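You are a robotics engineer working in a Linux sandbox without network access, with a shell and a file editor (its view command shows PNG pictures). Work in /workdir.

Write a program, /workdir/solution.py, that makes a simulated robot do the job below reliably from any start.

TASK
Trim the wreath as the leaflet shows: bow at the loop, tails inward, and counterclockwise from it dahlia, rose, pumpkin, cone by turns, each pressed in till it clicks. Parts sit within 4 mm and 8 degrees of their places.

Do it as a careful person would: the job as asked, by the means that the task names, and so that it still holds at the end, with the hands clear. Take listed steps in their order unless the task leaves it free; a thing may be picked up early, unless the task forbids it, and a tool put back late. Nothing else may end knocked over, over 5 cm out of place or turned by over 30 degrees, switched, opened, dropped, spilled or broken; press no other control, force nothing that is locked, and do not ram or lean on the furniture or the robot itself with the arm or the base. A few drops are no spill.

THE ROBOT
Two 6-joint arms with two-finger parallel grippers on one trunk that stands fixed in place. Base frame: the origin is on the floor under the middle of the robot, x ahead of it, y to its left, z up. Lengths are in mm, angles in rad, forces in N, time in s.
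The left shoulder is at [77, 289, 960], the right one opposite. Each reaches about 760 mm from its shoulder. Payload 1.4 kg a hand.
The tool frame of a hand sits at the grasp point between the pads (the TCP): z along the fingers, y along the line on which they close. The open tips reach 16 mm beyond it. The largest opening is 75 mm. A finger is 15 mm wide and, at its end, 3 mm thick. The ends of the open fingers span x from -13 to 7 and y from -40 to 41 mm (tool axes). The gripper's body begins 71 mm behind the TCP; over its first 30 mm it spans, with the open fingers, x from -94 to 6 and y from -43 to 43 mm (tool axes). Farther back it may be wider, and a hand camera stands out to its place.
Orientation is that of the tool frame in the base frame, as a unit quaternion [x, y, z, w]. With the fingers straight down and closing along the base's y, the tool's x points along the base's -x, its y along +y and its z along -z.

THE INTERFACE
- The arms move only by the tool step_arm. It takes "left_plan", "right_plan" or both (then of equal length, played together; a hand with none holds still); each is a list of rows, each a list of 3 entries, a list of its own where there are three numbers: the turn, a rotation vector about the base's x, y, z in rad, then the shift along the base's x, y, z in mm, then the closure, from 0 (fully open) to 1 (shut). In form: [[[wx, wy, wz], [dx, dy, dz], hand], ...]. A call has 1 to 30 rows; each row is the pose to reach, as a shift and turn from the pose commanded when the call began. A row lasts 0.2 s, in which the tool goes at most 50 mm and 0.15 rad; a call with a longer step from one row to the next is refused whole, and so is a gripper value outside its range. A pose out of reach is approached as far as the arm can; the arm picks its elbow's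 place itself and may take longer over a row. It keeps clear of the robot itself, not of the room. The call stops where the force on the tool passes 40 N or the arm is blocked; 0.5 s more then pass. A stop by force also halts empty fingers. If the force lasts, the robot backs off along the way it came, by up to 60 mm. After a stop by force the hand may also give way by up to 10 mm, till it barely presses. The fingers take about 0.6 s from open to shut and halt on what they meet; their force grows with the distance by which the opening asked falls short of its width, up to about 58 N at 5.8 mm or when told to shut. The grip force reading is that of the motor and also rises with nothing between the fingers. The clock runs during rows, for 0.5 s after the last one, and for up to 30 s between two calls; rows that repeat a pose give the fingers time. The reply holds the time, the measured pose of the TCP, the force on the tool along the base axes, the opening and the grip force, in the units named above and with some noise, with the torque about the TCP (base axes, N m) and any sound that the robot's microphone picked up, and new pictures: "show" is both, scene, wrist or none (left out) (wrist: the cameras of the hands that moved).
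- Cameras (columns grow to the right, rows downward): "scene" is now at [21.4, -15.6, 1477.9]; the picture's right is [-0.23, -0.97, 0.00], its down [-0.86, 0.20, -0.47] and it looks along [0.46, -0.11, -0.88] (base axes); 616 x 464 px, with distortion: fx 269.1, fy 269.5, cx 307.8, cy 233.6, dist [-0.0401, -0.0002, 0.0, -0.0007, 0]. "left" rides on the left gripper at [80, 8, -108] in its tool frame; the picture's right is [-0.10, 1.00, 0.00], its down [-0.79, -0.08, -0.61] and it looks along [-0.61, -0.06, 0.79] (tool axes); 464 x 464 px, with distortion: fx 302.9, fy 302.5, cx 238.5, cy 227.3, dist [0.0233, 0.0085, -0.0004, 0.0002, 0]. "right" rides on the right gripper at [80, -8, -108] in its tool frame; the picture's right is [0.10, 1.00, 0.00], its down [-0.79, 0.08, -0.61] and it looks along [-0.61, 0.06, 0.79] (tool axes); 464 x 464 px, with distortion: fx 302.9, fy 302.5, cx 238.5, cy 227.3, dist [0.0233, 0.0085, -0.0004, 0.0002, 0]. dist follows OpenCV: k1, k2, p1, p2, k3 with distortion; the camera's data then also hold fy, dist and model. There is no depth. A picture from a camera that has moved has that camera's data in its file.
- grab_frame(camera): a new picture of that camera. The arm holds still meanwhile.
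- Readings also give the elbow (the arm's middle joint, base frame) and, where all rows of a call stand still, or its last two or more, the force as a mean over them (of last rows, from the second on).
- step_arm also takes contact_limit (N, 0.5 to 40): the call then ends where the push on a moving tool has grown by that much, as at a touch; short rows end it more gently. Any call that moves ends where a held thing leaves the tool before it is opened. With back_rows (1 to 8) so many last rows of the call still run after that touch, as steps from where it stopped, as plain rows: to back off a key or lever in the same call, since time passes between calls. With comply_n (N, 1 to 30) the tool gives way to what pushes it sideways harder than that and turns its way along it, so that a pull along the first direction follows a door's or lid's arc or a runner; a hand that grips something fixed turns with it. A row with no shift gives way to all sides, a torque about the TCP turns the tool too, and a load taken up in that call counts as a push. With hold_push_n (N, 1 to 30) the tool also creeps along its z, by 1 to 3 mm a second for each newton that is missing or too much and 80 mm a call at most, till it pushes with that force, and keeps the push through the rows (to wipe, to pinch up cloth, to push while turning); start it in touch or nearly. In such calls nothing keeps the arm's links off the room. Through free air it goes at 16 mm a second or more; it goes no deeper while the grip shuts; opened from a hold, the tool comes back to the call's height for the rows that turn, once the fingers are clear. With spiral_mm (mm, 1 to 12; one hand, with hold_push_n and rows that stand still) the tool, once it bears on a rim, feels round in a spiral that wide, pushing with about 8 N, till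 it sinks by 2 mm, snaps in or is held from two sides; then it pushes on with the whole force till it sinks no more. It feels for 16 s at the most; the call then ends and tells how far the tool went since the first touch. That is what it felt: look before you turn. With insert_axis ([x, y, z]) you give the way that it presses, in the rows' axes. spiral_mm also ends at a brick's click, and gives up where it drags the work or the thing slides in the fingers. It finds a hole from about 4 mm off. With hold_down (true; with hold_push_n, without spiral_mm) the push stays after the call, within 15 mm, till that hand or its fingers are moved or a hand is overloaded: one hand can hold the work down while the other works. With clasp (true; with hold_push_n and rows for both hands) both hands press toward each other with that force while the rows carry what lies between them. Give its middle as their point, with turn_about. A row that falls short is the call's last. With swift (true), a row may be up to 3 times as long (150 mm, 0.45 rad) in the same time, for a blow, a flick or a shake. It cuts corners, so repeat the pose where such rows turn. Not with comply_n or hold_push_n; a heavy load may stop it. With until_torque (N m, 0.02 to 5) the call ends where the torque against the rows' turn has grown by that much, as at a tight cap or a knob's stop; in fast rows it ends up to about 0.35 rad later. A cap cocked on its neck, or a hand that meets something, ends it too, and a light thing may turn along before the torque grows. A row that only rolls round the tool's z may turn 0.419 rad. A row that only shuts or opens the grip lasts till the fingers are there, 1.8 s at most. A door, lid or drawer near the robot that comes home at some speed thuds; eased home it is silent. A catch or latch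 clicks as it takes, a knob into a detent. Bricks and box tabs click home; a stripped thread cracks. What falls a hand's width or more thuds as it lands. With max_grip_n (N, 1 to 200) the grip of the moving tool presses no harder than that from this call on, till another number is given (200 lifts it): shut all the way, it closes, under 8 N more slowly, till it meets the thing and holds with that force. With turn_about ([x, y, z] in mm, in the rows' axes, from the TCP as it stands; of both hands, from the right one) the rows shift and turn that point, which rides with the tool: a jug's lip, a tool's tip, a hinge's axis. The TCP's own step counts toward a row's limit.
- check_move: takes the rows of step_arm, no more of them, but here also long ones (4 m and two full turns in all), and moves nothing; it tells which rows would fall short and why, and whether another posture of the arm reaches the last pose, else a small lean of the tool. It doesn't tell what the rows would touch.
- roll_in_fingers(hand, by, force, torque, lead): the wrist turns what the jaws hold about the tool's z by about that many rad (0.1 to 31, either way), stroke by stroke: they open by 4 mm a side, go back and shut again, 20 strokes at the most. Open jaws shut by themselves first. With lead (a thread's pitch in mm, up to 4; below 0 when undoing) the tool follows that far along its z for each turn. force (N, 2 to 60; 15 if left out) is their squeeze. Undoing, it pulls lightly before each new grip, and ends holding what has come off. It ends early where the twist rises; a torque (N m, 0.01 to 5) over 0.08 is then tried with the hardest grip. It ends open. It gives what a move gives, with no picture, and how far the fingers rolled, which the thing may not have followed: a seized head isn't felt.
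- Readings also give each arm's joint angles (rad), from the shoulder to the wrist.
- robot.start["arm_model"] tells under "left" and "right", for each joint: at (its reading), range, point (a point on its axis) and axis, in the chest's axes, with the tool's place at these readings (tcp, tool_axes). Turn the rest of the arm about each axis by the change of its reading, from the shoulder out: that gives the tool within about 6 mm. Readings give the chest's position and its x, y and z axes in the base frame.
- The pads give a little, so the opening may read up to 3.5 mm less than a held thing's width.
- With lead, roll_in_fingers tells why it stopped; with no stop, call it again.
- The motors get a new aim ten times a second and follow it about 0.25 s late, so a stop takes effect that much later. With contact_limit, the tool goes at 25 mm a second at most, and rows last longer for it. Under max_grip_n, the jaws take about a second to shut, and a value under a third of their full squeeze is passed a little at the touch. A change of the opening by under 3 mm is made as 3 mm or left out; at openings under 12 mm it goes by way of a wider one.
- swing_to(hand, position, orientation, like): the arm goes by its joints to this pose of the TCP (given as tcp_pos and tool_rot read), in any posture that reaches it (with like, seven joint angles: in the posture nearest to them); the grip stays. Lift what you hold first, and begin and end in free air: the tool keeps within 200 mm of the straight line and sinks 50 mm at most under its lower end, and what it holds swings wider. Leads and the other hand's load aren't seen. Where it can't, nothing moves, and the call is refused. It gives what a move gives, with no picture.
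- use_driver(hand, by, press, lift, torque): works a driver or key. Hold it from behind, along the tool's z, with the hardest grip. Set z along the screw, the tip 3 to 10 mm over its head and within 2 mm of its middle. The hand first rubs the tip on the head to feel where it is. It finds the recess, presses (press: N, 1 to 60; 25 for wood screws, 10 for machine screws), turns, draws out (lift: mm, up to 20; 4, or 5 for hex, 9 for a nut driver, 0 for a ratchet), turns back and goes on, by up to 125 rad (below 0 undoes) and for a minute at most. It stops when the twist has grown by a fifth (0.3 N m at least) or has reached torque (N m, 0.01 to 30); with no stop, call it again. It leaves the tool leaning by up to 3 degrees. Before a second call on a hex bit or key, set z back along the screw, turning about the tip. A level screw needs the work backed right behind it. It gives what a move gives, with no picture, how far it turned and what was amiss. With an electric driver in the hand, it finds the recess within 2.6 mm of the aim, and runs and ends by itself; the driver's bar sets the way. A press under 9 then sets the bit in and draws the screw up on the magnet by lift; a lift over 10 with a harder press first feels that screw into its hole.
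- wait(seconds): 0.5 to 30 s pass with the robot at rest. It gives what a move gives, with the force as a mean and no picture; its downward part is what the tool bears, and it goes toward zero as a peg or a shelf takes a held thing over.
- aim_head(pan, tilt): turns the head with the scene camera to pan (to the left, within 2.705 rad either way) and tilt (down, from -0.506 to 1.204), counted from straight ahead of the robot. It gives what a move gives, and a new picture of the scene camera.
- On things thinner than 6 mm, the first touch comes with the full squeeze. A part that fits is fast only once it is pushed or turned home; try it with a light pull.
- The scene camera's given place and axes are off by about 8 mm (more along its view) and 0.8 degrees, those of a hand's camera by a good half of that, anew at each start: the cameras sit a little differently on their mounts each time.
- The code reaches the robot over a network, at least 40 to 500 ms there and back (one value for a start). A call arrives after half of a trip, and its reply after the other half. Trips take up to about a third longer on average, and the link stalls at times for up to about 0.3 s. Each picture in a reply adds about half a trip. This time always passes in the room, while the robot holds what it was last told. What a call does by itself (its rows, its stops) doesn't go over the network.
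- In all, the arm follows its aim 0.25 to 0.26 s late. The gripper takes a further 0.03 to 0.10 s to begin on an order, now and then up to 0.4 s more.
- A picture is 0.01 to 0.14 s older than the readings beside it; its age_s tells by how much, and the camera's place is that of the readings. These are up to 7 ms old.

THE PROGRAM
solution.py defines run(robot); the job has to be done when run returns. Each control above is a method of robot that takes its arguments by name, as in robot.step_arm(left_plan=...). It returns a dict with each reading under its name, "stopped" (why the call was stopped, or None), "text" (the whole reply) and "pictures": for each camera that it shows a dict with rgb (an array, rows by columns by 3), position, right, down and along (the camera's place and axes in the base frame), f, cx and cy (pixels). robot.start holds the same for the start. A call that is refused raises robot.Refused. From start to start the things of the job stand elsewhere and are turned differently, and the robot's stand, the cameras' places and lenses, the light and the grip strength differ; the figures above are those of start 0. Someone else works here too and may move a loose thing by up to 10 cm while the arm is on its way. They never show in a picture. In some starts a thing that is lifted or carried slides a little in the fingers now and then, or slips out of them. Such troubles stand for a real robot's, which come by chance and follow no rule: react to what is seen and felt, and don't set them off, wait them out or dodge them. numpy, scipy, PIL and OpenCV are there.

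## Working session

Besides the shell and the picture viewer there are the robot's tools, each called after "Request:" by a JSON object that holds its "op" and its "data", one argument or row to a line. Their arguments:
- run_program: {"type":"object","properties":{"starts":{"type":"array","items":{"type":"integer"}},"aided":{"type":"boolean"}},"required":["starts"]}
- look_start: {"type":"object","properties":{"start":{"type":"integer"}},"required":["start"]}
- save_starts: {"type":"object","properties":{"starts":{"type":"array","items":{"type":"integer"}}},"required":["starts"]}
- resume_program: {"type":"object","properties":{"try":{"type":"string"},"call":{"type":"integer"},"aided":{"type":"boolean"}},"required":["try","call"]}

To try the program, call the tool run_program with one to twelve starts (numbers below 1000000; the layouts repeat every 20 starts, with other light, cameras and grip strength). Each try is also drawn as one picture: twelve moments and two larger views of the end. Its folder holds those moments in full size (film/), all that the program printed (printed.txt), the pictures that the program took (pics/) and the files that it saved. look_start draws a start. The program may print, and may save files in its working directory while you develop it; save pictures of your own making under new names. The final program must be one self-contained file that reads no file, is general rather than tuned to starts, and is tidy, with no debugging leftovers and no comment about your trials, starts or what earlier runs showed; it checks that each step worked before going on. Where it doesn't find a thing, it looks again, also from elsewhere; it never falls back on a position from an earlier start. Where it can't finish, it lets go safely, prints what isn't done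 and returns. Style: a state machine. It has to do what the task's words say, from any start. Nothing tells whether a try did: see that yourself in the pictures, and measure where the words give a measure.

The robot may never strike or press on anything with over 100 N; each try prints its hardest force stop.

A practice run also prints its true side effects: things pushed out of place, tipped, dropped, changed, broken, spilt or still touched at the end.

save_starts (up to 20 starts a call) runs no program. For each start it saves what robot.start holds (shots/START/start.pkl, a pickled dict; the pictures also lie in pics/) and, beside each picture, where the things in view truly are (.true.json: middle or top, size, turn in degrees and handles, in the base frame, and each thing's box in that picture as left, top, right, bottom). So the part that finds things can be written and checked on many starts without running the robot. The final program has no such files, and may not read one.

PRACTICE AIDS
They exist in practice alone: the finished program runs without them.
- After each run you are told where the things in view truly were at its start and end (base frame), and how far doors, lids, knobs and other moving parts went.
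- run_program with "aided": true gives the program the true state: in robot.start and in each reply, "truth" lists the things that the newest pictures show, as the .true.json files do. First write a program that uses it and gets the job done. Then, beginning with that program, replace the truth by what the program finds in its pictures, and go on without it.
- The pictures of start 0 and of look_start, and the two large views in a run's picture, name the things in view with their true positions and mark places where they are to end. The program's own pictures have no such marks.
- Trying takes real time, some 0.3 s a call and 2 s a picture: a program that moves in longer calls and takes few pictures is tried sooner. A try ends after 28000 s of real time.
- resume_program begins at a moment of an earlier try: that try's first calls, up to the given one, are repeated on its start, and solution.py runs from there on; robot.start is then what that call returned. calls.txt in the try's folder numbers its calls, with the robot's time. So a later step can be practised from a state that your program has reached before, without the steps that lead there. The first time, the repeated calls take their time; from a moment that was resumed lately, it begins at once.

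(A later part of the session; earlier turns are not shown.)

```bash
cd /workdir; ls; wc -l src/*; cat src/a_head.py src/b_kin.py src/c_cam.py src/d_body.py
```

```text
__pycache__
dev
pics
runs
shots
solution.py
src
start0
tmp
   112 src/a_head.py
   136 src/b_kin.py
    63 src/c_cam.py
   129 src/d_body.py
   221 src/e_boards.py
   149 src/f_room.py
   117 src/g_parts.py
    98 src/h_space.py
   108 src/i_pilot.py
   272 src/j_sight.py
   120 src/k_eyes.py
    73 src/k_spot.py
   270 src/l_plans.py
   119 src/m_insert.py
   402 src/z_job.py
  2389 total
"""Trims the fall wreath: dahlias, roses, pumpkins, cones and last the bow.

Lengths are in mm and angles in rad unless a name or a call of rad() says otherwise.
"""
import functools
import itertools
import re
from dataclasses import dataclass

import cv2
import numpy as np
from scipy import ndimage
from scipy.linalg import block_diag
from scipy.spatial import ConvexHull
from scipy.spatial.transform import Rotation

rad = np.radians
UP = np.array([0.0, 0.0, 1.0])
TABLE_Z = 740.0
BOARD_Z = 758.0
HANDS = {"left": 1, "right": -1}
OTHER = {"left": "right", "right": "left"}


# ---------------------------------------------------------------- geometry

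def norm(v):
    return np.linalg.norm(v, axis=-1)


def unit(v):
    v = np.asarray(v, float)
    return v / np.maximum(norm(v), 1e-9)[..., None]


def angle_between(a, b):
    return np.arccos(np.clip((unit(a) * unit(b)).sum(-1), -1, 1))


def turn(vector):
    return Rotation.from_rotvec(vector).as_matrix()


def turn_vector(matrix):
    return Rotation.from_matrix(matrix).as_rotvec()


def axis_turn(axis, angle):
    """Rotation matrices about the x (0), y (1) or z (2) axis, one for each angle."""
    angle = np.asarray(angle, float)
    i, j = (axis + 1) % 3, (axis + 2) % 3
    out = np.zeros(angle.shape + (3, 3))
    out[..., axis, axis] = 1
    out[..., i, i] = out[..., j, j] = np.cos(angle)
    out[..., j, i] = np.sin(angle)
    out[..., i, j] = -out[..., j, i]
    return out


def apply(rot, v):
    return (rot @ np.asarray(v, float)[..., None])[..., 0]


def frame(z, y):
    """The axes with this z and a y as near to the given one as can be."""
    z = unit(z)
    x = unit(np.cross(y, z))
    return np.stack([x, np.cross(z, x), np.broadcast_to(z, x.shape)], -1)


@dataclass
class Pose:
    """A place and its axes; both may carry leading dimensions for many poses at once."""
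    pos: np.ndarray
    rot: np.ndarray

    def __matmul__(self, other):
        return Pose(self.pos + apply(self.rot, other.pos), self.rot @ other.rot)

    def __getitem__(self, index):
        return Pose(self.pos[index], self.rot[index])

    def inverse(self):
        back = np.swapaxes(self.rot, -1, -2)
        return Pose(-apply(back, self.pos), back)

    def place(self, points):
        """Points of this frame, in the frame around it."""
        points = np.asarray(points, float)
        if points.ndim == 1:
            return self.pos + self.rot @ points
        return points @ np.swapaxes(self.rot, -1, -2) + self.pos[..., None, :]

    def local(self, points):
        return self.inverse().place(points)

    def shifted(self, shift):
        pos = self.pos + shift
        return Pose(pos, np.broadcast_to(self.rot, pos.shape[:-1] + (3, 3)))

    def nudged(self, step):
        """Turned about its own origin by step[:3] and shifted by step[3:]."""
        return Pose(self.pos + step[3:], turn(step[:3]) @ self.rot)

    def towards(self, other, shares):
        shares = np.asarray(shares, float)[:, None]
        swing = turn_vector(other.rot @ self.rot.T)
        return Pose(self.pos + shares * (other.pos - self.pos), turn(shares * swing) @ self.rot)

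    def gap(self, other):
        """Distance and angle to another pose."""
        return norm(other.pos - self.pos), norm(turn_vector(other.rot @ np.swapaxes(self.rot, -1, -2)))
# ---------------------------------------------------------------- arm kinematics

UPPER_ARM = 264.0
FOREARM = np.array([245.0, 0.0, 60.0])
WRIST_LINK = 74.0
FLANGE_TO_TOOL = Pose(np.array([166.3, 0.0, -44.0]), np.array([[0.0, 0, 1], [0, 1, 0], [-1, 0, 0]]))
ELBOW_STRAIGHT = np.arctan2(FOREARM[2], FOREARM[0])
JOINT_LOW = np.array([-1.9, -1.45, ELBOW_STRAIGHT + 0.22, -1.5, 0.1, -2.02])
JOINT_HIGH = np.array([1.9, 2.0, 2.95, 1.5, 3.04, 2.02])
JOINT_STIFFNESS = 1000 * np.array([80.0, 80.0, 80.0, 10.0, 10.0, 10.0])
FINGERS_DOWN = np.diag([-1.0, 1.0, -1.0])
FULL_OPENING = 75.0


def arm_base(hand):
    return np.array([60.0, 300.0 * HANDS[hand], 960.0])


def forward(hand, q):
    """The tool's pose and the places of shoulder, elbow, wrist and flange for joint angles q."""
    side = HANDS[hand]
    rot = axis_turn(2, -side * q[..., 0])
    shoulder = arm_base(hand) + 20.0 * rot[..., 0]
    rot = rot @ axis_turn(1, q[..., 1])
    elbow = shoulder + UPPER_ARM * rot[..., 2]
    rot = rot @ axis_turn(1, q[..., 2] - np.pi / 2)
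    wrist = elbow + rot @ FOREARM
    rot = rot @ axis_turn(1, q[..., 3])
    flange = wrist + WRIST_LINK * rot[..., 0]
    rot = rot @ axis_turn(2, side * (q[..., 4] - np.pi / 2)) @ axis_turn(0, -side * q[..., 5])
    return Pose(flange, rot) @ FLANGE_TO_TOOL, np.stack([shoulder, elbow, wrist, flange], -2)


def inverse(hand, tool):
    """Joint angles for a tool pose, elbow up; a pose beyond reach gets an overstretched elbow."""
    side = HANDS[hand]
    flange = tool @ FLANGE_TO_TOOL.inverse()
    offset = flange.pos - arm_base(hand)
    yaw = np.arctan2(offset[..., 1], offset[..., 0])
    m = axis_turn(2, -yaw) @ flange.rot
    pitch = (np.arctan2(-m[..., 2, 0], m[..., 0, 0]) + np.pi / 2) % (2 * np.pi) - np.pi / 2
    sway = np.arcsin(np.clip(m[..., 1, 0], -1, 1))
    roll = np.arctan2(-m[..., 1, 2], m[..., 1, 1])
    out = norm(offset[..., :2]) - 20.0 - WRIST_LINK * np.cos(pitch)
    high = offset[..., 2] + WRIST_LINK * np.sin(pitch)
    length = norm(FOREARM)
    cosine = (out ** 2 + high ** 2 - UPPER_ARM ** 2 - length ** 2) / (2 * UPPER_ARM * length)
    bend = np.arccos(np.clip(cosine, -1, 1)) - np.maximum(cosine - 1, 0)
    shoulder = np.arctan2(out, high) - np.arctan2(length * np.sin(bend), UPPER_ARM + length * np.cos(bend))
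    elbow = bend + ELBOW_STRAIGHT
    return np.stack([-side * yaw, shoulder, elbow, pitch - shoulder - elbow + np.pi / 2,
                     side * sway + np.pi / 2, -side * roll], -1)


def joint_strain(hand, q, point, slant):
    """How far beyond q the soft joints have to be aimed for a point of the tool to push down with one newton.

    The push may lean, by up to a slope, towards the line in which the arm is stiffest.
    """
    places = forward(hand, q + np.vstack([np.zeros(6), 1e-4 * np.eye(6)]))[0].place(point)
    levers = (places[1:] - places[0]) / 1e-4
    bends = levers / JOINT_STIFFNESS[:, None]
    give = levers.T @ bends
    sideways = np.linalg.solve(give[:2, :2], give[:2, 2])
    return bends @ np.r_[unit(sideways) * min(norm(sideways), slant), -1.0]


def joint_room(q):
    """How far the tightest joint is from its limit."""
    return np.minimum(q - JOINT_LOW, JOINT_HIGH - q).min(-1)


def stretch(q):
    """A cost that rises to one as a joint nears its limit or the arm its full length."""
    room = np.minimum(joint_room(q), (q[..., 2] - ELBOW_STRAIGHT) ** 2 / 2)
    return np.exp(-np.maximum(room, -1) / 0.1)


def leaning(azimuth, lean, roll=0.0):
    """Tool axes with the fingers leaning from straight down towards an azimuth, the camera under them."""
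    return axis_turn(2, azimuth) @ axis_turn(1, -np.asarray(lean)) @ FINGERS_DOWN @ axis_turn(2, roll)


def outward(hand, point):
    offset = np.asarray(point)[..., :2] - arm_base(hand)[:2]
    return np.arctan2(offset[..., 1], offset[..., 0])


class ArmModel:
    """How an arm and its camera truly stand for the joint angles that the motors read.

    The errors are: six joint offsets, the base's shift and tilt, the sag of four joints,
    the play of two wrist joints, and the turn and shift of the camera on its mount.
    """
    PRIOR = np.r_[0.0, rad(0.55), np.zeros(7), rad([0.0, -1.05, 0.03, 0.0, 0.3, 0.48, 0.13, 0.14]), np.zeros(6)]
    SPREAD = np.r_[rad([0.5, 0.5, 0.5, 2.7, 2.7, 2.7]), 12.0, 12.0, 5.0,
                   rad([0.4, 0.4, 0.02, 0.03, 0.1, 0.2, 0.04, 0.05]), rad([0.35] * 3), [5.0] * 3]
    BASE_PLAY = rad(0.1)

    def __init__(self, hand, mount):
        self.hand = hand
        self.given_mount = mount
        self.errors = self.PRIOR.copy()

    def _bend(self, q, errors):
        tool, joints = forward(self.hand, q)
        weight = tool.place([-36.0, 0.0, -96.0])
        radial = unit(joints[..., 0, :] - arm_base(self.hand))
        shoulder, elbow, wrist, flange = np.moveaxis((joints * radial[..., None, :]).sum(-1), -1, 0)
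        at_wrist = (weight * radial).sum(-1) - wrist + 0.25 * (flange - wrist)
        at_elbow = at_wrist + 2.0 * (wrist - elbow)
        at_shoulder = at_elbow + 3.25 * (elbow - shoulder)
        sway_axis = HANDS[self.hand] * np.cross(unit(joints[..., 3, :] - joints[..., 2, :]), np.cross(UP, radial))
        at_flange = (np.cross(UP, weight - joints[..., 3, :]) * sway_axis).sum(-1)
        torques = np.stack([at_shoulder, at_elbow, at_wrist, at_flange], -1) * 0.00981
        bend = np.zeros(np.broadcast_shapes(q.shape, errors[..., :6].shape)) + errors[..., :6]
        bend[..., 1:5] += errors[..., 11:15] * torques
        bend[..., 3:5] += errors[..., 15:17] * np.tanh(torques[..., 2:] / 0.1)
        return bend

    def _base(self, errors):
        tilt = axis_turn(0, errors[..., 9]) @ axis_turn(1, errors[..., 10])
        return Pose(arm_base(self.hand) + errors[..., 6:9] - tilt @ arm_base(self.hand), tilt)

    def tool(self, q, errors=None):
        errors = self.errors if errors is None else errors
        return self._base(errors) @ forward(self.hand, q + self._bend(q, errors))[0]

    def mount(self, errors=None):
        errors = self.errors if errors is None else errors
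        return Pose(self.given_mount.pos + errors[..., 20:], turn(errors[..., 17:20]) @ self.given_mount.rot)

    def joints(self, tool):
        """The motor angles that bring the tool truly to this pose."""
        q = inverse(self.hand, self._base(self.errors).inverse() @ tool)
        return q - self._bend(q - self._bend(q, self.errors), self.errors)
# ---------------------------------------------------------------- cameras

def given_pose(picture):
    u, _, v = np.linalg.svd(np.array([picture["right"], picture["down"], picture["along"]], float).T)
    return Pose(np.array(picture["position"], float), u @ v)


class View:
    """A picture with its lens and the camera's pose as far as it is known."""

    def __init__(self, camera, picture):
        self.camera = camera
        self.rgb = np.ascontiguousarray(picture["rgb"])
        self.focal = np.array([picture["f"], picture.get("fy", picture["f"])], float)
        self.centre = np.array([picture["cx"], picture["cy"]], float)
        self.dist = np.array(picture.get("dist", np.zeros(5)), float)
        self.pose = given_pose(picture)
        self.q = None

    def pixels(self, local):
        """Pixels of points given in the camera's axes; points behind it fall far outside."""
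        xy = local[..., :2] / np.maximum(local[..., 2:], 1e-3)
        xy = xy / np.maximum(norm(xy) / 2.0, 1.0)[..., None]
        x, y = xy[..., 0], xy[..., 1]
        k1, k2, p1, p2, k3 = self.dist
        r = x * x + y * y
        gain = 1 + r * (k1 + r * (k2 + r * k3))
        bent = np.stack([x * gain + 2 * p1 * x * y + p2 * (r + 2 * x * x),
                         y * gain + p1 * (r + 2 * y * y) + 2 * p2 * x * y], -1)
        return bent * self.focal + self.centre

    def project(self, points):
        return self.pixels((np.asarray(points, float) - self.pose.pos) @ self.pose.rot)

    def rays(self, pixels):
        matrix = np.array([[self.focal[0], 0, self.centre[0]], [0, self.focal[1], self.centre[1]], [0, 0, 1]])
        flat = cv2.undistortPoints(np.asarray(pixels, float).reshape(-1, 1, 2), matrix, self.dist)[:, 0]
        return unit(np.c_[flat, np.ones(len(flat))] @ self.pose.rot.T)

    def at_height(self, pixels, z):
        rays = self.rays(pixels)
        return self.pose.pos + rays * ((z - self.pose.pos[2]) / np.minimum(rays[:, 2], -1e-3))[:, None]

    def inside(self, pixels, border=0):
        return ((pixels >= border) & (pixels <= np.array(self.rgb.shape[1::-1]) - 1 - border)).all(-1)


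def sample(image, pixels, outside=0.0):
    """An image's values at pixels of any shape, interpolated."""
    flat = np.asarray(pixels, np.float32).reshape(-1, 2)
    padded = np.zeros((-(-len(flat) // 512) * 512, 2), np.float32)
    padded[:len(flat)] = flat
    values = cv2.remap(image, padded.reshape(-1, 512, 2), None, cv2.INTER_LINEAR,
                       borderMode=cv2.BORDER_CONSTANT, borderValue=(outside,) * 4)
    return values.reshape((-1,) + image.shape[2:])[:len(flat)].reshape(np.shape(pixels)[:-1] + image.shape[2:])


def blur(image, sigma):
    return cv2.GaussianBlur(image, (0, 0), sigma)


def disc(radius):
    return cv2.getStructuringElement(cv2.MORPH_ELLIPSE, (2 * radius + 1, 2 * radius + 1))
# ---------------------------------------------------------------- moving the arms

CRUISING_ROWS = 25


def eased(length, pace):
    """Shares of a way, as long as so many of the longest rows, for rows that start and end gently."""
    for count in itertools.count(1):
        speeds = np.minimum(0.3 * np.minimum(np.arange(count) + 1, count - np.arange(count)), pace)
        if speeds.sum() >= length:
            return np.cumsum(speeds) / speeds.sum()


class Setback(Exception):
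    """A step hasn't worked."""


class Body:
    """Both arms, moved by their true poses as far as the calibration knows them."""

    def __init__(self, robot):
        self.robot = robot
        self.reading = dict(robot.start)
        self.clicks = 0
        self.play = dict.fromkeys(HANDS, 0.0)
        self.closure = {hand: float(np.clip(1 - self.width(hand) / FULL_OPENING, 0, 1)) for hand in HANDS}
        self.models = {hand: ArmModel(hand, self.read(hand).inverse() @ given_pose(robot.start["pictures"][hand]))
                       for hand in HANDS}

    def read(self, hand):
        return Pose(np.array(self.reading[hand + "_tcp_pos"], float),
                    Rotation.from_quat(self.reading[hand + "_tool_rot"]).as_matrix())

    def width(self, hand):
        return float(self.reading[hand + "_width"])

    def force(self, hand):
        return np.array(self.reading[hand + "_wrist_force"], float)

    def q(self, hand):
        """The joint angles, with the play of the first joint taken out."""
        return inverse(hand, self.read(hand)) - np.eye(6)[0] * self.play[hand]

    def tool(self, hand):
        return self.models[hand].tool(self.q(hand))

    def call(self, control, **arguments):
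        before = {hand: self.q(hand)[0] for hand in HANDS}
        try:
            reply = getattr(self.robot, control)(**arguments)
        except self.robot.Refused as refusal:
            raise Setback(f"the robot refused {control} ({refusal})") from refusal
        self.reading.update(reply)
        self.clicks += bool(re.search(r"heard:.*(snap|click)", reply["text"]))
        for hand in HANDS:
            slack = self.play[hand] + self.q(hand)[0] - before[hand]
            self.play[hand] = np.clip(slack, -ArmModel.BASE_PLAY, ArmModel.BASE_PLAY)
        return reply

    def still(self, hand):
        """Waits till an arm has stopped swinging and creeping."""
        for attempt in range(6):
            before = self.read(hand)
            self.call("wait", seconds=0.5)
            if before.gap(self.read(hand))[0] < 0.6:
                break

    def look(self, hand):
        """A picture of a hand's camera, with the arm at rest."""
        self.still(hand)
        view = View(hand, self.call("grab_frame", camera=hand)["pictures"][hand])
        view.q = self.q(hand)
        return self.repose(view)

    def repose(self, view):
        """Gives a hand's picture the camera pose of the present calibration."""
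        model = self.models[view.camera]
        view.pose = model.tool(view.q) @ model.mount()
        return view

    def follow(self, hand, path, pace=1.0, rest=0, start=None):
        """Moves through a list of joint angles; tells why it was stopped, or None.

        The path counts from where the arm is, or, while it pushes, from the start it was aimed at.
        """
        path = np.vstack([self.q(hand) if start is None else start, path])
        fine = np.concatenate([np.linspace(a, b, 40, endpoint=False) for a, b in zip(path, path[1:])] + [path[-1:]])
        poses = forward(hand, fine)[0]
        shift = norm(np.diff(poses.pos, axis=0)) / 44.0
        swing = norm(turn_vector(poses.rot[1:] @ np.swapaxes(poses.rot[:-1], 1, 2))) / 0.135
        bend = np.abs(np.diff(fine[:, :3], axis=0)).max(1) / 0.1
        rows = np.r_[0, np.cumsum(np.maximum.reduce([shift, swing, bend]) + 1e-9)]
        calls = int(np.ceil(rows[-1] / pace / CRUISING_ROWS))
        for number in range(calls):
            marks = np.r_[0, eased(rows[-1] / calls, pace), np.ones(rest)] + number
            stations = np.stack([np.interp(marks * rows[-1] / calls, rows, joint) for joint in fine.T], 1)
            stopped = self.step(hand, stations[0], stations[1:])
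            if stopped:
                return stopped
        return None

    def step(self, hand, origin, stations):
        """One call with these joint angles as its rows, counted from an origin; tells why it was stopped, or None."""
        aims, origin = forward(hand, stations)[0], forward(hand, origin)[0]
        turns, shifts = turn_vector(aims.rot @ origin.rot.T), aims.pos - origin.pos
        plan = [[a, b, self.closure[hand]] for a, b in zip(turns.tolist(), shifts.tolist())]
        return self.call("step_arm", **{hand + "_plan": plan})["stopped"]

    def straight(self, hand, goal, pace):
        """Moves the tool along a line, as far as the arm reaches; tells why it was stopped, or None."""
        here = self.tool(hand)
        count = 1 + int(here.gap(goal)[0] / 25 + here.gap(goal)[1] / 0.15)
        path = self.models[hand].joints(here.towards(goal, np.arange(1, count + 1) / count))
        return self.follow(hand, np.clip(path, JOINT_LOW - 0.03, JOINT_HIGH + 0.03), pace)

    def settle(self, hand, goal, within=1.0, tries=4):
        """Corrects what the soft joints leave of a move; tells how far off the tool still is."""
        self.still(hand)
        for attempt in range(tries):
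            if self.tool(hand).gap(goal)[0] < within or self.straight(hand, goal, pace=0.3):
                break
        return self.tool(hand).gap(goal)[0]

    def grip(self, hand, opening):
        closure = float(np.clip(1 - opening / FULL_OPENING, 0, 1))
        if closure != self.closure[hand]:
            self.closure[hand] = closure
            self.step(hand, self.q(hand), np.array([self.q(hand)] * 2))
        return self.width(hand)
```

```bash
cd /workdir; cat src/e_boards.py src/f_room.py src/g_parts.py
```

```text
# ---------------------------------------------------------------- ring, racks and calibration

RING_INNER, RING_OUTER = 94.0, 166.0
RACK_HALF = np.array([147.0, 67.0])
RACK_DEPTH = 12.0


@dataclass(eq=False)
class Board:
    """A flat wooden thing with a known pattern of holes; where is its x, y and yaw."""
    where: np.ndarray

    def pose(self, where=None):
        where = self.where if where is None else where
        return Pose(np.r_[where[:2], BOARD_Z], axis_turn(2, where[2]))

    def holes(self, where=None):
        return self.pose(where).place(lift(self.PATTERN, 0.0))


class Ring(Board):
    """The wreath: its loop lies on its x axis, and its holes count counterclockwise from there."""
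    PATTERN = axis_turn(2, rad(np.r_[0, np.linspace(31, 329, 16)]))[:, :2, 0] * np.r_[130, [142, 118] * 8][:, None]

    @staticmethod
    def outline(xy):
        return np.abs(norm(xy) - (RING_INNER + RING_OUTER) / 2) - (RING_OUTER - RING_INNER) / 2


class Rack(Board):
    PATTERN = np.array(list(itertools.product([-120.0, -40.0, 40.0, 120.0], [-40.0, 40.0])))

    @staticmethod
    def outline(xy):
        return box_distance(xy, RACK_HALF)


def find_holes(rgb):
    """Pixels of small dark spots that have plain wood all round them."""
    image = blur(rgb.astype(np.float32), 0.7)
    red = image[..., 0]
    dark = red < 0.6 * cv2.morphologyEx(red, cv2.MORPH_CLOSE, disc(15))
    count, labels, stats, _ = cv2.connectedComponentsWithStats(dark.astype(np.uint8))
    found = []
    for label in range(1, count):
        x, y, w, h, area = stats[label]
        if area < 4 or max(w, h) > 36 or min(x, y) < 4 or x + w > rgb.shape[1] - 4 or y + h > rgb.shape[0] - 4:
            continue
        window = np.s_[y - 4:y + h + 4, x - 4:x + w + 4]
        spot = (labels[window] == label).astype(np.uint8)
        r, g, b = image[window][cv2.dilate(spot, disc(4)) > cv2.dilate(spot, disc(2))].T
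        level = np.median(r)
        wooden = np.mean((r > 1.25 * b) & (r > 1.06 * g) & (r < 1.8 * g))
        if wooden < 0.9 or np.percentile(r, 8) < 0.78 * level or red[window][spot > 0].min() > 0.55 * level:
            continue
        weight = np.clip((0.9 - red[window] / level) / 0.4, 0, 1) * cv2.dilate(spot, disc(1))
        rows, columns = np.mgrid[window]
        found.append(np.array([(weight * columns).sum(), (weight * rows).sum()]) / weight.sum())
    return np.array(found).reshape(-1, 2)


def pair_up(spots, expected, slopes):
    """Pairs spots with expected pixels that may be off together, by slopes @ unit noise.

    Returns the evidence over the best rival pairing, the spots' and the pixels' indices.
    """
    count = len(expected)
    flat = slopes.reshape(2 * count, -1)
    start = flat @ flat.T + np.diag(0.35 ** 2 + 0.03 ** 2 * (flat ** 2).sum(1))

    def evidence(mean, cover):
        blocks = cover.reshape(count, 2, count, 2)[np.arange(count), :, np.arange(count)] + 1e-6 * np.eye(2)
        miss = spots[:, None] - mean.reshape(-1, 2)
        square = np.einsum("sni,nij,snj->sn", miss, np.linalg.inv(blocks), miss)
        return np.where(square < 16, 10.0 - 0.5 * np.log(np.linalg.det(blocks)) - square / 2, -np.inf)

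    found = {frozenset(): 0.0}
    for seed in map(tuple, np.argwhere(evidence(expected, start) > -6)):
        if any(seed in pairs for pairs in found):
            continue
        mean, cover, pairs, total = expected.ravel(), start, [], 0.0
        gains, pair = evidence(mean, cover), seed
        while not pairs or gains[pair] > 0:
            total += gains[pair]
            pairs.append(pair)
            rows = slice(2 * pair[1], 2 * pair[1] + 2)
            gain = cover[:, rows] @ np.linalg.inv(cover[rows, rows])
            mean, cover = mean + gain @ (spots[pair[0]] - mean[rows]), cover - gain @ cover[rows]
            gains = evidence(mean, cover)
            gains[[spot for spot, _ in pairs]] = gains[:, [hole for _, hole in pairs]] = -np.inf
            pair = np.unravel_index(gains.argmax(), gains.shape)
        found[frozenset(pairs)] = total
    best = max(found, key=found.get)
    rival = max(total for pairs, total in found.items() if not pairs & best)
    return (found[best] - rival, *np.array(sorted(best), int).reshape(-1, 2).T)


class Calibration:
    """Fits the errors of both arms and the boards' places to the holes and fingertips seen."""
    WOBBLE = rad([0.06, 0.06, 0.06, 0.09, 0.12, 0.09])
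    BOARD_SPREAD = [9.0, 9.0, rad(1.5)]

    def __init__(self, models, boards):
        self.models = models
        self.boards = boards
        size = len(ArmModel.PRIOR)
        self.slots = {hand: np.arange(size) + size * i for i, hand in enumerate(HANDS)}
        self.board_slots = 2 * size + np.arange(3 * len(boards))
        self.mean = self._state()
        self.prior = self.doubt = np.diag(np.r_[ArmModel.SPREAD, ArmModel.SPREAD, self.BOARD_SPREAD * len(boards)] ** 2)
        self.sightings = []

    def _state(self):
        return np.concatenate([self.models[hand].errors for hand in HANDS] + [board.where for board in self.boards])

    def holes(self, nudge=0.0):
        places = (self._state()[self.board_slots] + nudge).reshape(-1, 3)
        return np.concatenate([board.holes(where) for board, where in zip(self.boards, places)])

    def _expect(self, view, fingertips=False):
        """Pixels of all holes (or the fingertips), and their slopes by the state and by this pose's wobble."""
        model = self.models[view.camera]
        steps = model.SPREAD * 1e-3
        errors = model.errors + np.vstack([np.zeros(len(steps)), np.diag(steps)])
        cameras = model.mount(errors) if fingertips else model.tool(view.q, errors) @ model.mount(errors)
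        seen = view.pixels(cameras.local(FINGERTIPS if fingertips else self.holes()))
        slopes = np.zeros(seen.shape[1:] + self.mean.shape)
        slopes[..., self.slots[view.camera]] = np.moveaxis(seen[1:] - seen[0], 0, -1) / steps
        if not fingertips:
            for slot, nudge in zip(self.board_slots, 1e-4 * np.eye(len(self.board_slots))):
                slopes[..., slot] = (view.pixels(cameras[0].local(self.holes(nudge))) - seen[0]) / 1e-4
        return seen[0], slopes, slopes[..., self.slots[view.camera][:6]] * self.WOBBLE

    def match(self, view, needed, covered):
        """The indices of the holes, apart from the covered ones, that a hand's picture surely shows, and their pixels."""
        spots = find_holes(view.rgb)
        expected, slopes, wobble = self._expect(view)
        near = np.setdiff1d(np.flatnonzero(view.inside(expected, -60)), list(covered))
        if len(spots) and len(near):
            spread = np.concatenate([slopes @ np.linalg.cholesky(self.doubt), 1.5 * wobble], -1)
            evidence, mine, theirs = pair_up(spots, expected[near], 1.3 * spread[near])
            if evidence > needed:
                return near[theirs], spots[mine]
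        return np.zeros(0, int), np.zeros((0, 2))

    def add(self, view, needed=12.0, covered=()):
        """Takes in a hand's picture and gives it the best pose; tells which holes it showed."""
        indices, pixels = self.match(view, needed, covered)
        if len(indices):
            self.sightings.append((view, indices, pixels, False))
            self.solve()
        model, q = self.models[view.camera], view.q
        if len(indices):
            expected, _, wobble = self._expect(view)
            wobble = 2.0 * wobble[indices].reshape(-1, 6)
            miss = (pixels - expected[indices]).ravel()
            q = q + 2.0 * self.WOBBLE * np.linalg.solve(wobble.T @ wobble + 0.3 ** 2 * np.eye(6), wobble.T @ miss)
        view.pose = model.tool(q) @ model.mount()
        return indices

    def add_fingertips(self, views):
        pixels = find_fingertips(views, self.models[views[0].camera].mount())
        if pixels is not None:
            self.sightings.append((views[0], [0, 1], pixels, True))
            self.solve()
        return pixels is not None

    def solve(self):
        for step in range(2):
            normal = np.linalg.inv(self.prior)
            pull = normal @ (self.mean - self._state())
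            for view, indices, pixels, fingertips in self.sightings:
                expected, slopes, wobble = (a[indices].reshape(2 * len(indices), -1) for a in self._expect(view, fingertips))
                noise = (0.7 if fingertips else 0.3) ** 2 * np.eye(len(wobble)) + wobble @ wobble.T
                white = np.linalg.inv(np.linalg.cholesky(noise))
                miss, slopes = white @ (pixels.ravel() - expected[:, 0]), white @ slopes
                trust = 1 / (1 + (miss / 4) ** 2) if step else np.ones(len(miss))
                normal += slopes.T @ (slopes * trust[:, None])
                pull += slopes.T @ (miss * trust)
            self.doubt = np.linalg.inv(normal)
            state = self._state() + self.doubt @ pull
            for hand in HANDS:
                self.models[hand].errors = state[self.slots[hand]]
            for board, where in zip(self.boards, state[self.board_slots].reshape(-1, 3)):
                board.where = where

    def digest(self):
        """Folds the pictures so far into the prior; the boards may creep a little from here on."""
        self.doubt[self.board_slots, self.board_slots] += np.array([0.4, 0.4, rad(0.15)] * len(self.boards)) ** 2
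        self.mean, self.prior, self.sightings = self._state(), self.doubt, []

    def relocate(self, board, where, doubt):
        """A board may have been moved and is now about there."""
        self.digest()
        slots = self.board_slots.reshape(-1, 3)[self.boards.index(board)]
        self.doubt[slots, slots] += np.square([doubt, doubt, doubt / RING_OUTER])
        board.where = self.mean[slots] = where


FINGERTIPS = np.array([[4.7, -38.7, 16.0], [4.7, 38.7, 16.0]])


def find_fingertips(views, mount):
    """Pixels of the open fingers' ends, from pictures in which only the background changes."""
    image = blur(np.max([view.rgb.max(2) for view in views], 0).astype(np.float32), 0.6)
    found = []
    for tip in FINGERTIPS:
        near, root = views[0].pixels(mount.local([tip, tip + [0.0, 3.0 * np.sign(tip[1]), -20.0]]))
        along = unit(near - root)
        steps = np.arange(-28.0, 28.0, 0.25)
        grid = near + steps[:, None, None] * along + steps[None, :, None] * [along[1], -along[0]]
        patch = sample(image, grid)
        dark = (patch < np.percentile(patch, [3, 50]).mean()).astype(np.uint8)
        _, labels = cv2.connectedComponents(dark)
        finger = labels == np.bincount(labels[0][dark[0] > 0], minlength=1).argmax()
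        end = np.flatnonzero(finger.any(1)).max()
        if not dark[0].any() or end > len(steps) - 8:
            return None
        found.append(grid[max(end - 8, 0):end + 1][finger[max(end - 8, 0):end + 1]].mean(0))
    span, expected = np.diff(found, axis=0)[0], np.diff(views[0].pixels(mount.local(FINGERTIPS)), axis=0)[0]
    return np.array(found) if norm(span - expected) < 0.09 * norm(expected) else None
# ---------------------------------------------------------------- the table, from the head's picture

CELL = 2.0
GRID_X, GRID_Y = np.arange(120.0, 1000.0, CELL), np.arange(-760.0, 760.0, CELL)
GRID = np.stack(np.meshgrid(GRID_X, GRID_Y, indexing="ij"), -1)
BLOCK_HALF = np.array([28.0, 28.0, 13.0])
LEAFLET_WIDTH, LEAFLET_RISE = 420.0, np.array([148.0, 0.0, 265.0])


def lift(xy, z):
    xy = np.asarray(xy, float)
    return np.concatenate([xy, np.full(xy.shape[:-1] + (1,), z)], -1)


def from_above(view, image, z):
    return sample(image, view.project(lift(GRID, z)))


def at_grid(plan, xy):
    return sample(plan, (xy[..., ::-1] - [GRID_Y[0], GRID_X[0]]) / CELL)


def peak(plan):
    index = np.unravel_index(plan.argmax(), plan.shape)
    return GRID[index], plan[index]


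def box_distance(local, half):
    beyond = np.abs(local) - half
    return norm(np.maximum(beyond, 0)) + np.minimum(beyond.max(-1), 0)


def in_plan(where, xy):
    """Points of the table's plane in the axes of a thing at (x, y, yaw)."""
    return (xy - where[:2]) @ axis_turn(2, where[2])[:2, :2]


def stencil_fit(plan, outline, size):
    """For every cell, how well a shape there is filled and has an empty border."""
    distance = outline(square_grid(size, CELL))
    body, border = distance < -3, (distance > 5) & (distance < 17)
    return cv2.filter2D(plan.astype(np.float32), -1, body / body.sum() - border / border.sum(),
                        borderType=cv2.BORDER_CONSTANT)


def square_grid(half, step):
    steps = np.arange(-half, half + step / 2, step)
    return np.stack(np.meshgrid(steps, steps, indexing="ij"), -1)


def fit_dots(dots, sort, centre, yaws):
    """The board of this sort, near a centre, whose holes cover most dark dots."""
    shifts = centre + square_grid(12.0, 1.5).reshape(-1, 2)
    patterns = sort.PATTERN @ np.swapaxes(axis_turn(2, yaws)[:, :2, :2], 1, 2)
    scores = at_grid(dots, shifts[:, None, None] + patterns).mean(-1)
    shift, yaw = np.unravel_index(scores.argmax(), scores.shape)
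    return sort(np.r_[shifts[shift], yaws[yaw]])


def traced(board, where, before, after):
    """The place in a later picture of a board that stood there in an earlier one."""
    def patch(view, xy):
        return sample(blur(np.log(np.float32(view.rgb) + 10), 0.8), view.project(lift(where[:2] + xy, BOARD_Z)))
    near, shifts = square_grid(200.0, 4.0), square_grid(120.0, 4.0)
    scene, best = patch(after, square_grid(320.0, 4.0)), (np.inf, where)
    for yaw in rad(np.arange(-40.0, 40.1, 2.0)):
        mask = np.float32(board.outline(near @ axis_turn(2, where[2] + yaw)[:2, :2]) < 10)
        misfit = cv2.matchTemplate(scene, patch(before, near @ axis_turn(2, yaw)[:2, :2]), cv2.TM_SQDIFF, mask=mask)
        if misfit.min() / mask.sum() < best[0]:
            best = (misfit.min() / mask.sum(), where + np.r_[shifts.reshape(-1, 2)[misfit.argmin()], yaw])
    return best[1]


def find_leaflet(view, ring):
    """The middle of the leaflet's foot and its yaw, from the four edges of the slanted sheet."""
    light = np.log(blur(view.rgb.astype(np.float32).mean(2), 0.7) + 5)
    along, across = np.linspace(0.03, 0.97, 16)[:, None], np.array([0.0, LEAFLET_WIDTH, 0.0])
    edges = [((along - 0.5) * across, -unit(LEAFLET_RISE)), ((along - 0.5) * across + LEAFLET_RISE, unit(LEAFLET_RISE)),
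             (along * LEAFLET_RISE + across / 2, unit(across)), (along * LEAFLET_RISE - across / 2, -unit(across))]
    feet = ring.where[:2] + np.array(list(itertools.product(np.arange(170.0, 380, 5), np.arange(-220.0, 220, 5))))
    best = (-np.inf, None)
    for yaw in rad(np.arange(-22.0, 22.1, 2)):
        sheets = Pose(lift(feet, TABLE_Z), axis_turn(2, yaw))
        steps = [sample(light, view.project(sheets.place(points - 5 * out)))
                 - sample(light, view.project(sheets.place(points + 5 * out))) for points, out in edges]
        scores = np.clip(np.concatenate(steps, 1), -0.2, 0.2).mean(1)
        if scores.max() > best[0]:
            best = (scores.max(), np.r_[feet[scores.argmax()], yaw])
    return best[1]


def strongest_step(profile, places, allowed):
    change = np.convolve(profile, np.r_[np.ones(6), -np.ones(6)], "same")
    return places[np.where(allowed, change, -np.inf).argmax()]


@dataclass
class Room:
    """The fixed things; block and leaflet are (x, y, yaw), wall is a y and front an x."""
    ring: Ring
    racks: list
    block: np.ndarray
    leaflet: np.ndarray
    wall: float
    front: float

    @property
    def boards(self):
        return [self.ring, *self.racks]

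    @property
    def left(self):
        """How far to the left the job's things may lie."""
        return max([rack.where[1] for rack in self.racks] + [self.ring.where[1] + 260]) + 215


def find_room(view):
    """Finds the ring, the racks and the table's bounds; None if no ring is in the picture."""
    top = from_above(view, view.rgb, BOARD_Z).astype(np.float32) + 1
    middle = (np.abs(GRID[..., 0] - 560) < 240) & (np.abs(GRID[..., 1]) < 400)
    plain = top.max(2) < 1.3 * top.min(2)
    top /= np.median(top[middle & plain], 0) if (middle & plain).any() else top.mean()
    red, green, blue = np.moveaxis(top, 2, 0)
    centre, fit = peak(stencil_fit(blue < 0.8 * np.maximum(red, green), Ring.outline, 186))
    if fit < 0.6:
        return None
    dots = np.clip(1 - red / cv2.morphologyEx(red, cv2.MORPH_CLOSE, disc(4)), 0, 0.5)
    wood = (blue < 0.75 * red) & (green > 0.66 * red) & (green < 0.92 * red) & (red > 0.55)
    dots = blur(dots * (blur(wood.astype(np.float32), 2.0) > 0.45), 0.8)
    ring = fit_dots(dots, Ring, centre, rad(np.arange(-180.0, 180)))
    wood &= norm(GRID - ring.where[:2]) > RING_OUTER + 8
    racks = []
    for side in HANDS.values():
        fits = stencil_fit(wood, Rack.outline, 166)
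        centre, fit = peak(fits * (np.abs(side * (GRID[..., 1] - ring.where[1]) - 300) < 140))
        if fit > 0.45:
            racks.append(fit_dots(dots, Rack, centre, rad(np.arange(-8.0, 8.1))))
            wood &= Rack.outline(in_plan(racks[-1].where, GRID)) > 14
    right = min([rack.where[1] - RACK_HALF[1] for rack in racks] + [ring.where[1] - RING_OUTER])
    low = np.log(from_above(view, view.rgb, TABLE_Z).astype(np.float32) + 1)
    beside = low[np.abs(GRID_X - ring.where[0] - 100) < 220]
    warmth = np.percentile(beside[..., 0] - beside[..., 2], 20, 0)
    wall = strongest_step(warmth, GRID_Y, np.abs(GRID_Y - right + 190) < 110)
    before = low[:, np.abs(GRID_Y - ring.where[1]) < 330]
    front = strongest_step(np.median(before[..., 2], 1), GRID_X,
                           (GRID_X > GRID_X[8]) & (GRID_X < ring.where[0] - RING_OUTER - 5))
    wood &= (GRID[..., 0] > front + 15) & (GRID[..., 1] > wall) & (GRID[..., 1] < right)
    block, _ = peak(stencil_fit(wood, lambda xy: box_distance(xy, BLOCK_HALF[:2]), 46) * (GRID[..., 1] < right - 30))
    return Room(ring, racks, np.r_[block, 0.0], find_leaflet(view, ring), wall, front)
# ---------------------------------------------------------------- the parts

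PEG_LENGTH = 14.0


@dataclass
class Piece:
    """A convex piece of a part; rough tells how far the true edge strays from it."""
    colour: str
    rough: float
    corners: np.ndarray


def turned(colour, rough, *outline):
    """A round piece whose outline lists heights with their radii."""
    spokes = axis_turn(2, np.linspace(0, 2 * np.pi, 24, endpoint=False))[..., 0]
    return Piece(colour, rough, np.concatenate([radius * spokes + height * UP for height, radius in outline]))


def ribbons(corners):
    return [Piece("red", 0.7, np.array(corners, float) * [1, side, 1]) for side in (1, -1)]


PEG = turned("green", 0.15, (0, 0.8), (0.9, 2.1), (3, 3), (PEG_LENGTH, 3))
COLLAR = turned("green", 0.3, (PEG_LENGTH, 7.5), (21, 7.5))
SEPALS = turned("green", 3.0, (21, 9), (27, 6))


class Kind:
    """A sort of part, with the origin at the peg's tip and z up the stem.

    The waist is the height at which the head is gripped, the width what the fingers then read.
    """
    CELL = 1.5

    def __init__(self, name, waist, width, head, leaves=()):
        self.name, self.waist, self.width, self.head = name, waist, width, head
        self.colour = head[0].colour
        self.round = len(head) == 1
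        self.pieces = [PEG, COLLAR, *leaves, *head]
        self.corners = np.concatenate([piece.corners for piece in self.pieces])
        self.low = self.corners.min(0) - 30
        steps = [np.arange(low, high + 30, self.CELL) for low, high in zip(self.low, self.corners.max(0))]
        cells = np.stack(np.meshgrid(*steps, indexing="ij"), -1)
        solid = np.zeros(cells.shape[:3], bool)
        for piece in self.pieces:
            near = ((cells > piece.corners.min(0) - 1) & (cells < piece.corners.max(0) + 1)).all(-1)
            planes = np.unique(ConvexHull(piece.corners).equations.round(4), axis=0)
            solid[near] |= (cells[near] @ planes[:, :3].T + planes[:, 3]).max(1) < 0.4
        outside, inside = ndimage.distance_transform_edt(~solid), ndimage.distance_transform_edt(solid)
        self.distances = (self.CELL * np.where(solid, 0.5 - inside, outside - 0.5)).astype(np.float32)

    def distance(self, local):
        index = np.moveaxis((local - self.low) / self.CELL, -1, 0)
        return ndimage.map_coordinates(self.distances, index, order=1, cval=99.0)

    def spheres(self):
        """Centres and radii of spheres that fill the part."""
        spheres = [(0, 0, 3, 4), (0, 0, 10, 4), (0, 0, 17, 9)]
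        for piece in self.head:
            middle = (piece.corners.min(0) + piece.corners.max(0)) / 2
            spheres.append((*middle, norm(piece.corners - middle).max()))
        return np.array(spheres)[:, :3], np.array(spheres)[:, 3]


DAHLIA = Kind("dahlia", 30.0, 46.0, [turned("red", 2.5, (25, 8), (27, 20), (32, 21), (38, 15), (42, 6))], [SEPALS])
ROSE = Kind("rose", 37.0, 38.0, [turned("pale", 3.0, (26, 7), (28, 12), (32, 17), (39, 20), (44, 15), (47, 8))], [SEPALS])
PUMPKIN = Kind("pumpkin", 35.0, 41.0, [turned("orange", 0.8, (20, 9), (21.5, 14), (24, 18), (29, 21), (35, 22), (41, 20.5),
                                              (46, 16.5), (49, 10))])
CONE = Kind("cone", 42.0, 41.0, [turned("brown", 2.0, (21, 9), (27, 16), (36, 19.5), (48, 19), (58, 15), (66, 9), (70, 3))])
KNOT = Piece("red", 0.5, np.array([(x, y, z) for inset, heights in ((0, (24, 39.5)), (3, (21, 42.5))) for z in heights
                                   for a, b in ((10.4 - inset, 5.8 - inset), (7.4 - inset, 8.8 - inset))
                                   for x in (a, -a) for y in (b, -b)], float))
LOOPS = ribbons([(side * half, y, z) for y, half, *heights in ((8, 8.5, 26.7, 35.4), (24, 14.9, 24, 40.2),
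                                                               (36, 18.3, 24.5, 39.8), (42.1, 18.8, 30, 33))
                 for side in (1, -1) for z in heights])
TAILS = [piece for edge in (((-9.3, -1.1), (-49.2, 8.4)), ((-6.1, 12.3), (-43.6, 26.9)))
         for piece in ribbons([(x, y, z) for x, y in (*edge, (-41.7, 15.8), (-7.7, 5.6)) for z in (23.2, 24.2)])]
BOW = Kind("bow", 33.0, 21.0, [KNOT, *LOOPS, *TAILS])
KINDS = [DAHLIA, ROSE, PUMPKIN, CONE, BOW]
HOLE_KINDS = [BOW] + [DAHLIA, ROSE, PUMPKIN, CONE] * 4


@dataclass(eq=False)
class Part:
    """A part and its pose, on the table or in a hand's frame."""
    kind: Kind
    pose: Pose

    @property
    def middle(self):
        return self.pose.place(self.kind.waist * UP)

    @property
    def axis(self):
        return self.pose.rot[:, 2]

    def distance(self, points):
        return self.kind.distance((points - self.pose.pos) @ self.pose.rot)

    def on(self, pose):
        """The same part, given in the frame around this pose."""
        return Part(self.kind, pose @ self.pose)

    def nudged(self, step):
        """Turned about its middle by step[:3] and shifted by step[3:]."""
        rot = turn(step[:3]) @ self.pose.rot
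        return Part(self.kind, Pose(self.middle + step[3:] - self.kind.waist * rot[:, 2], rot))


def same_place(part, other):
    return part.kind is other.kind and norm((part.middle - other.middle)[:2]) < 30


def seated(ring, hole):
    """The part that belongs in a hole of the ring, at its place."""
    return Part(HOLE_KINDS[hole], Pose(ring.holes()[hole] - PEG_LENGTH * UP, ring.pose().rot))
```

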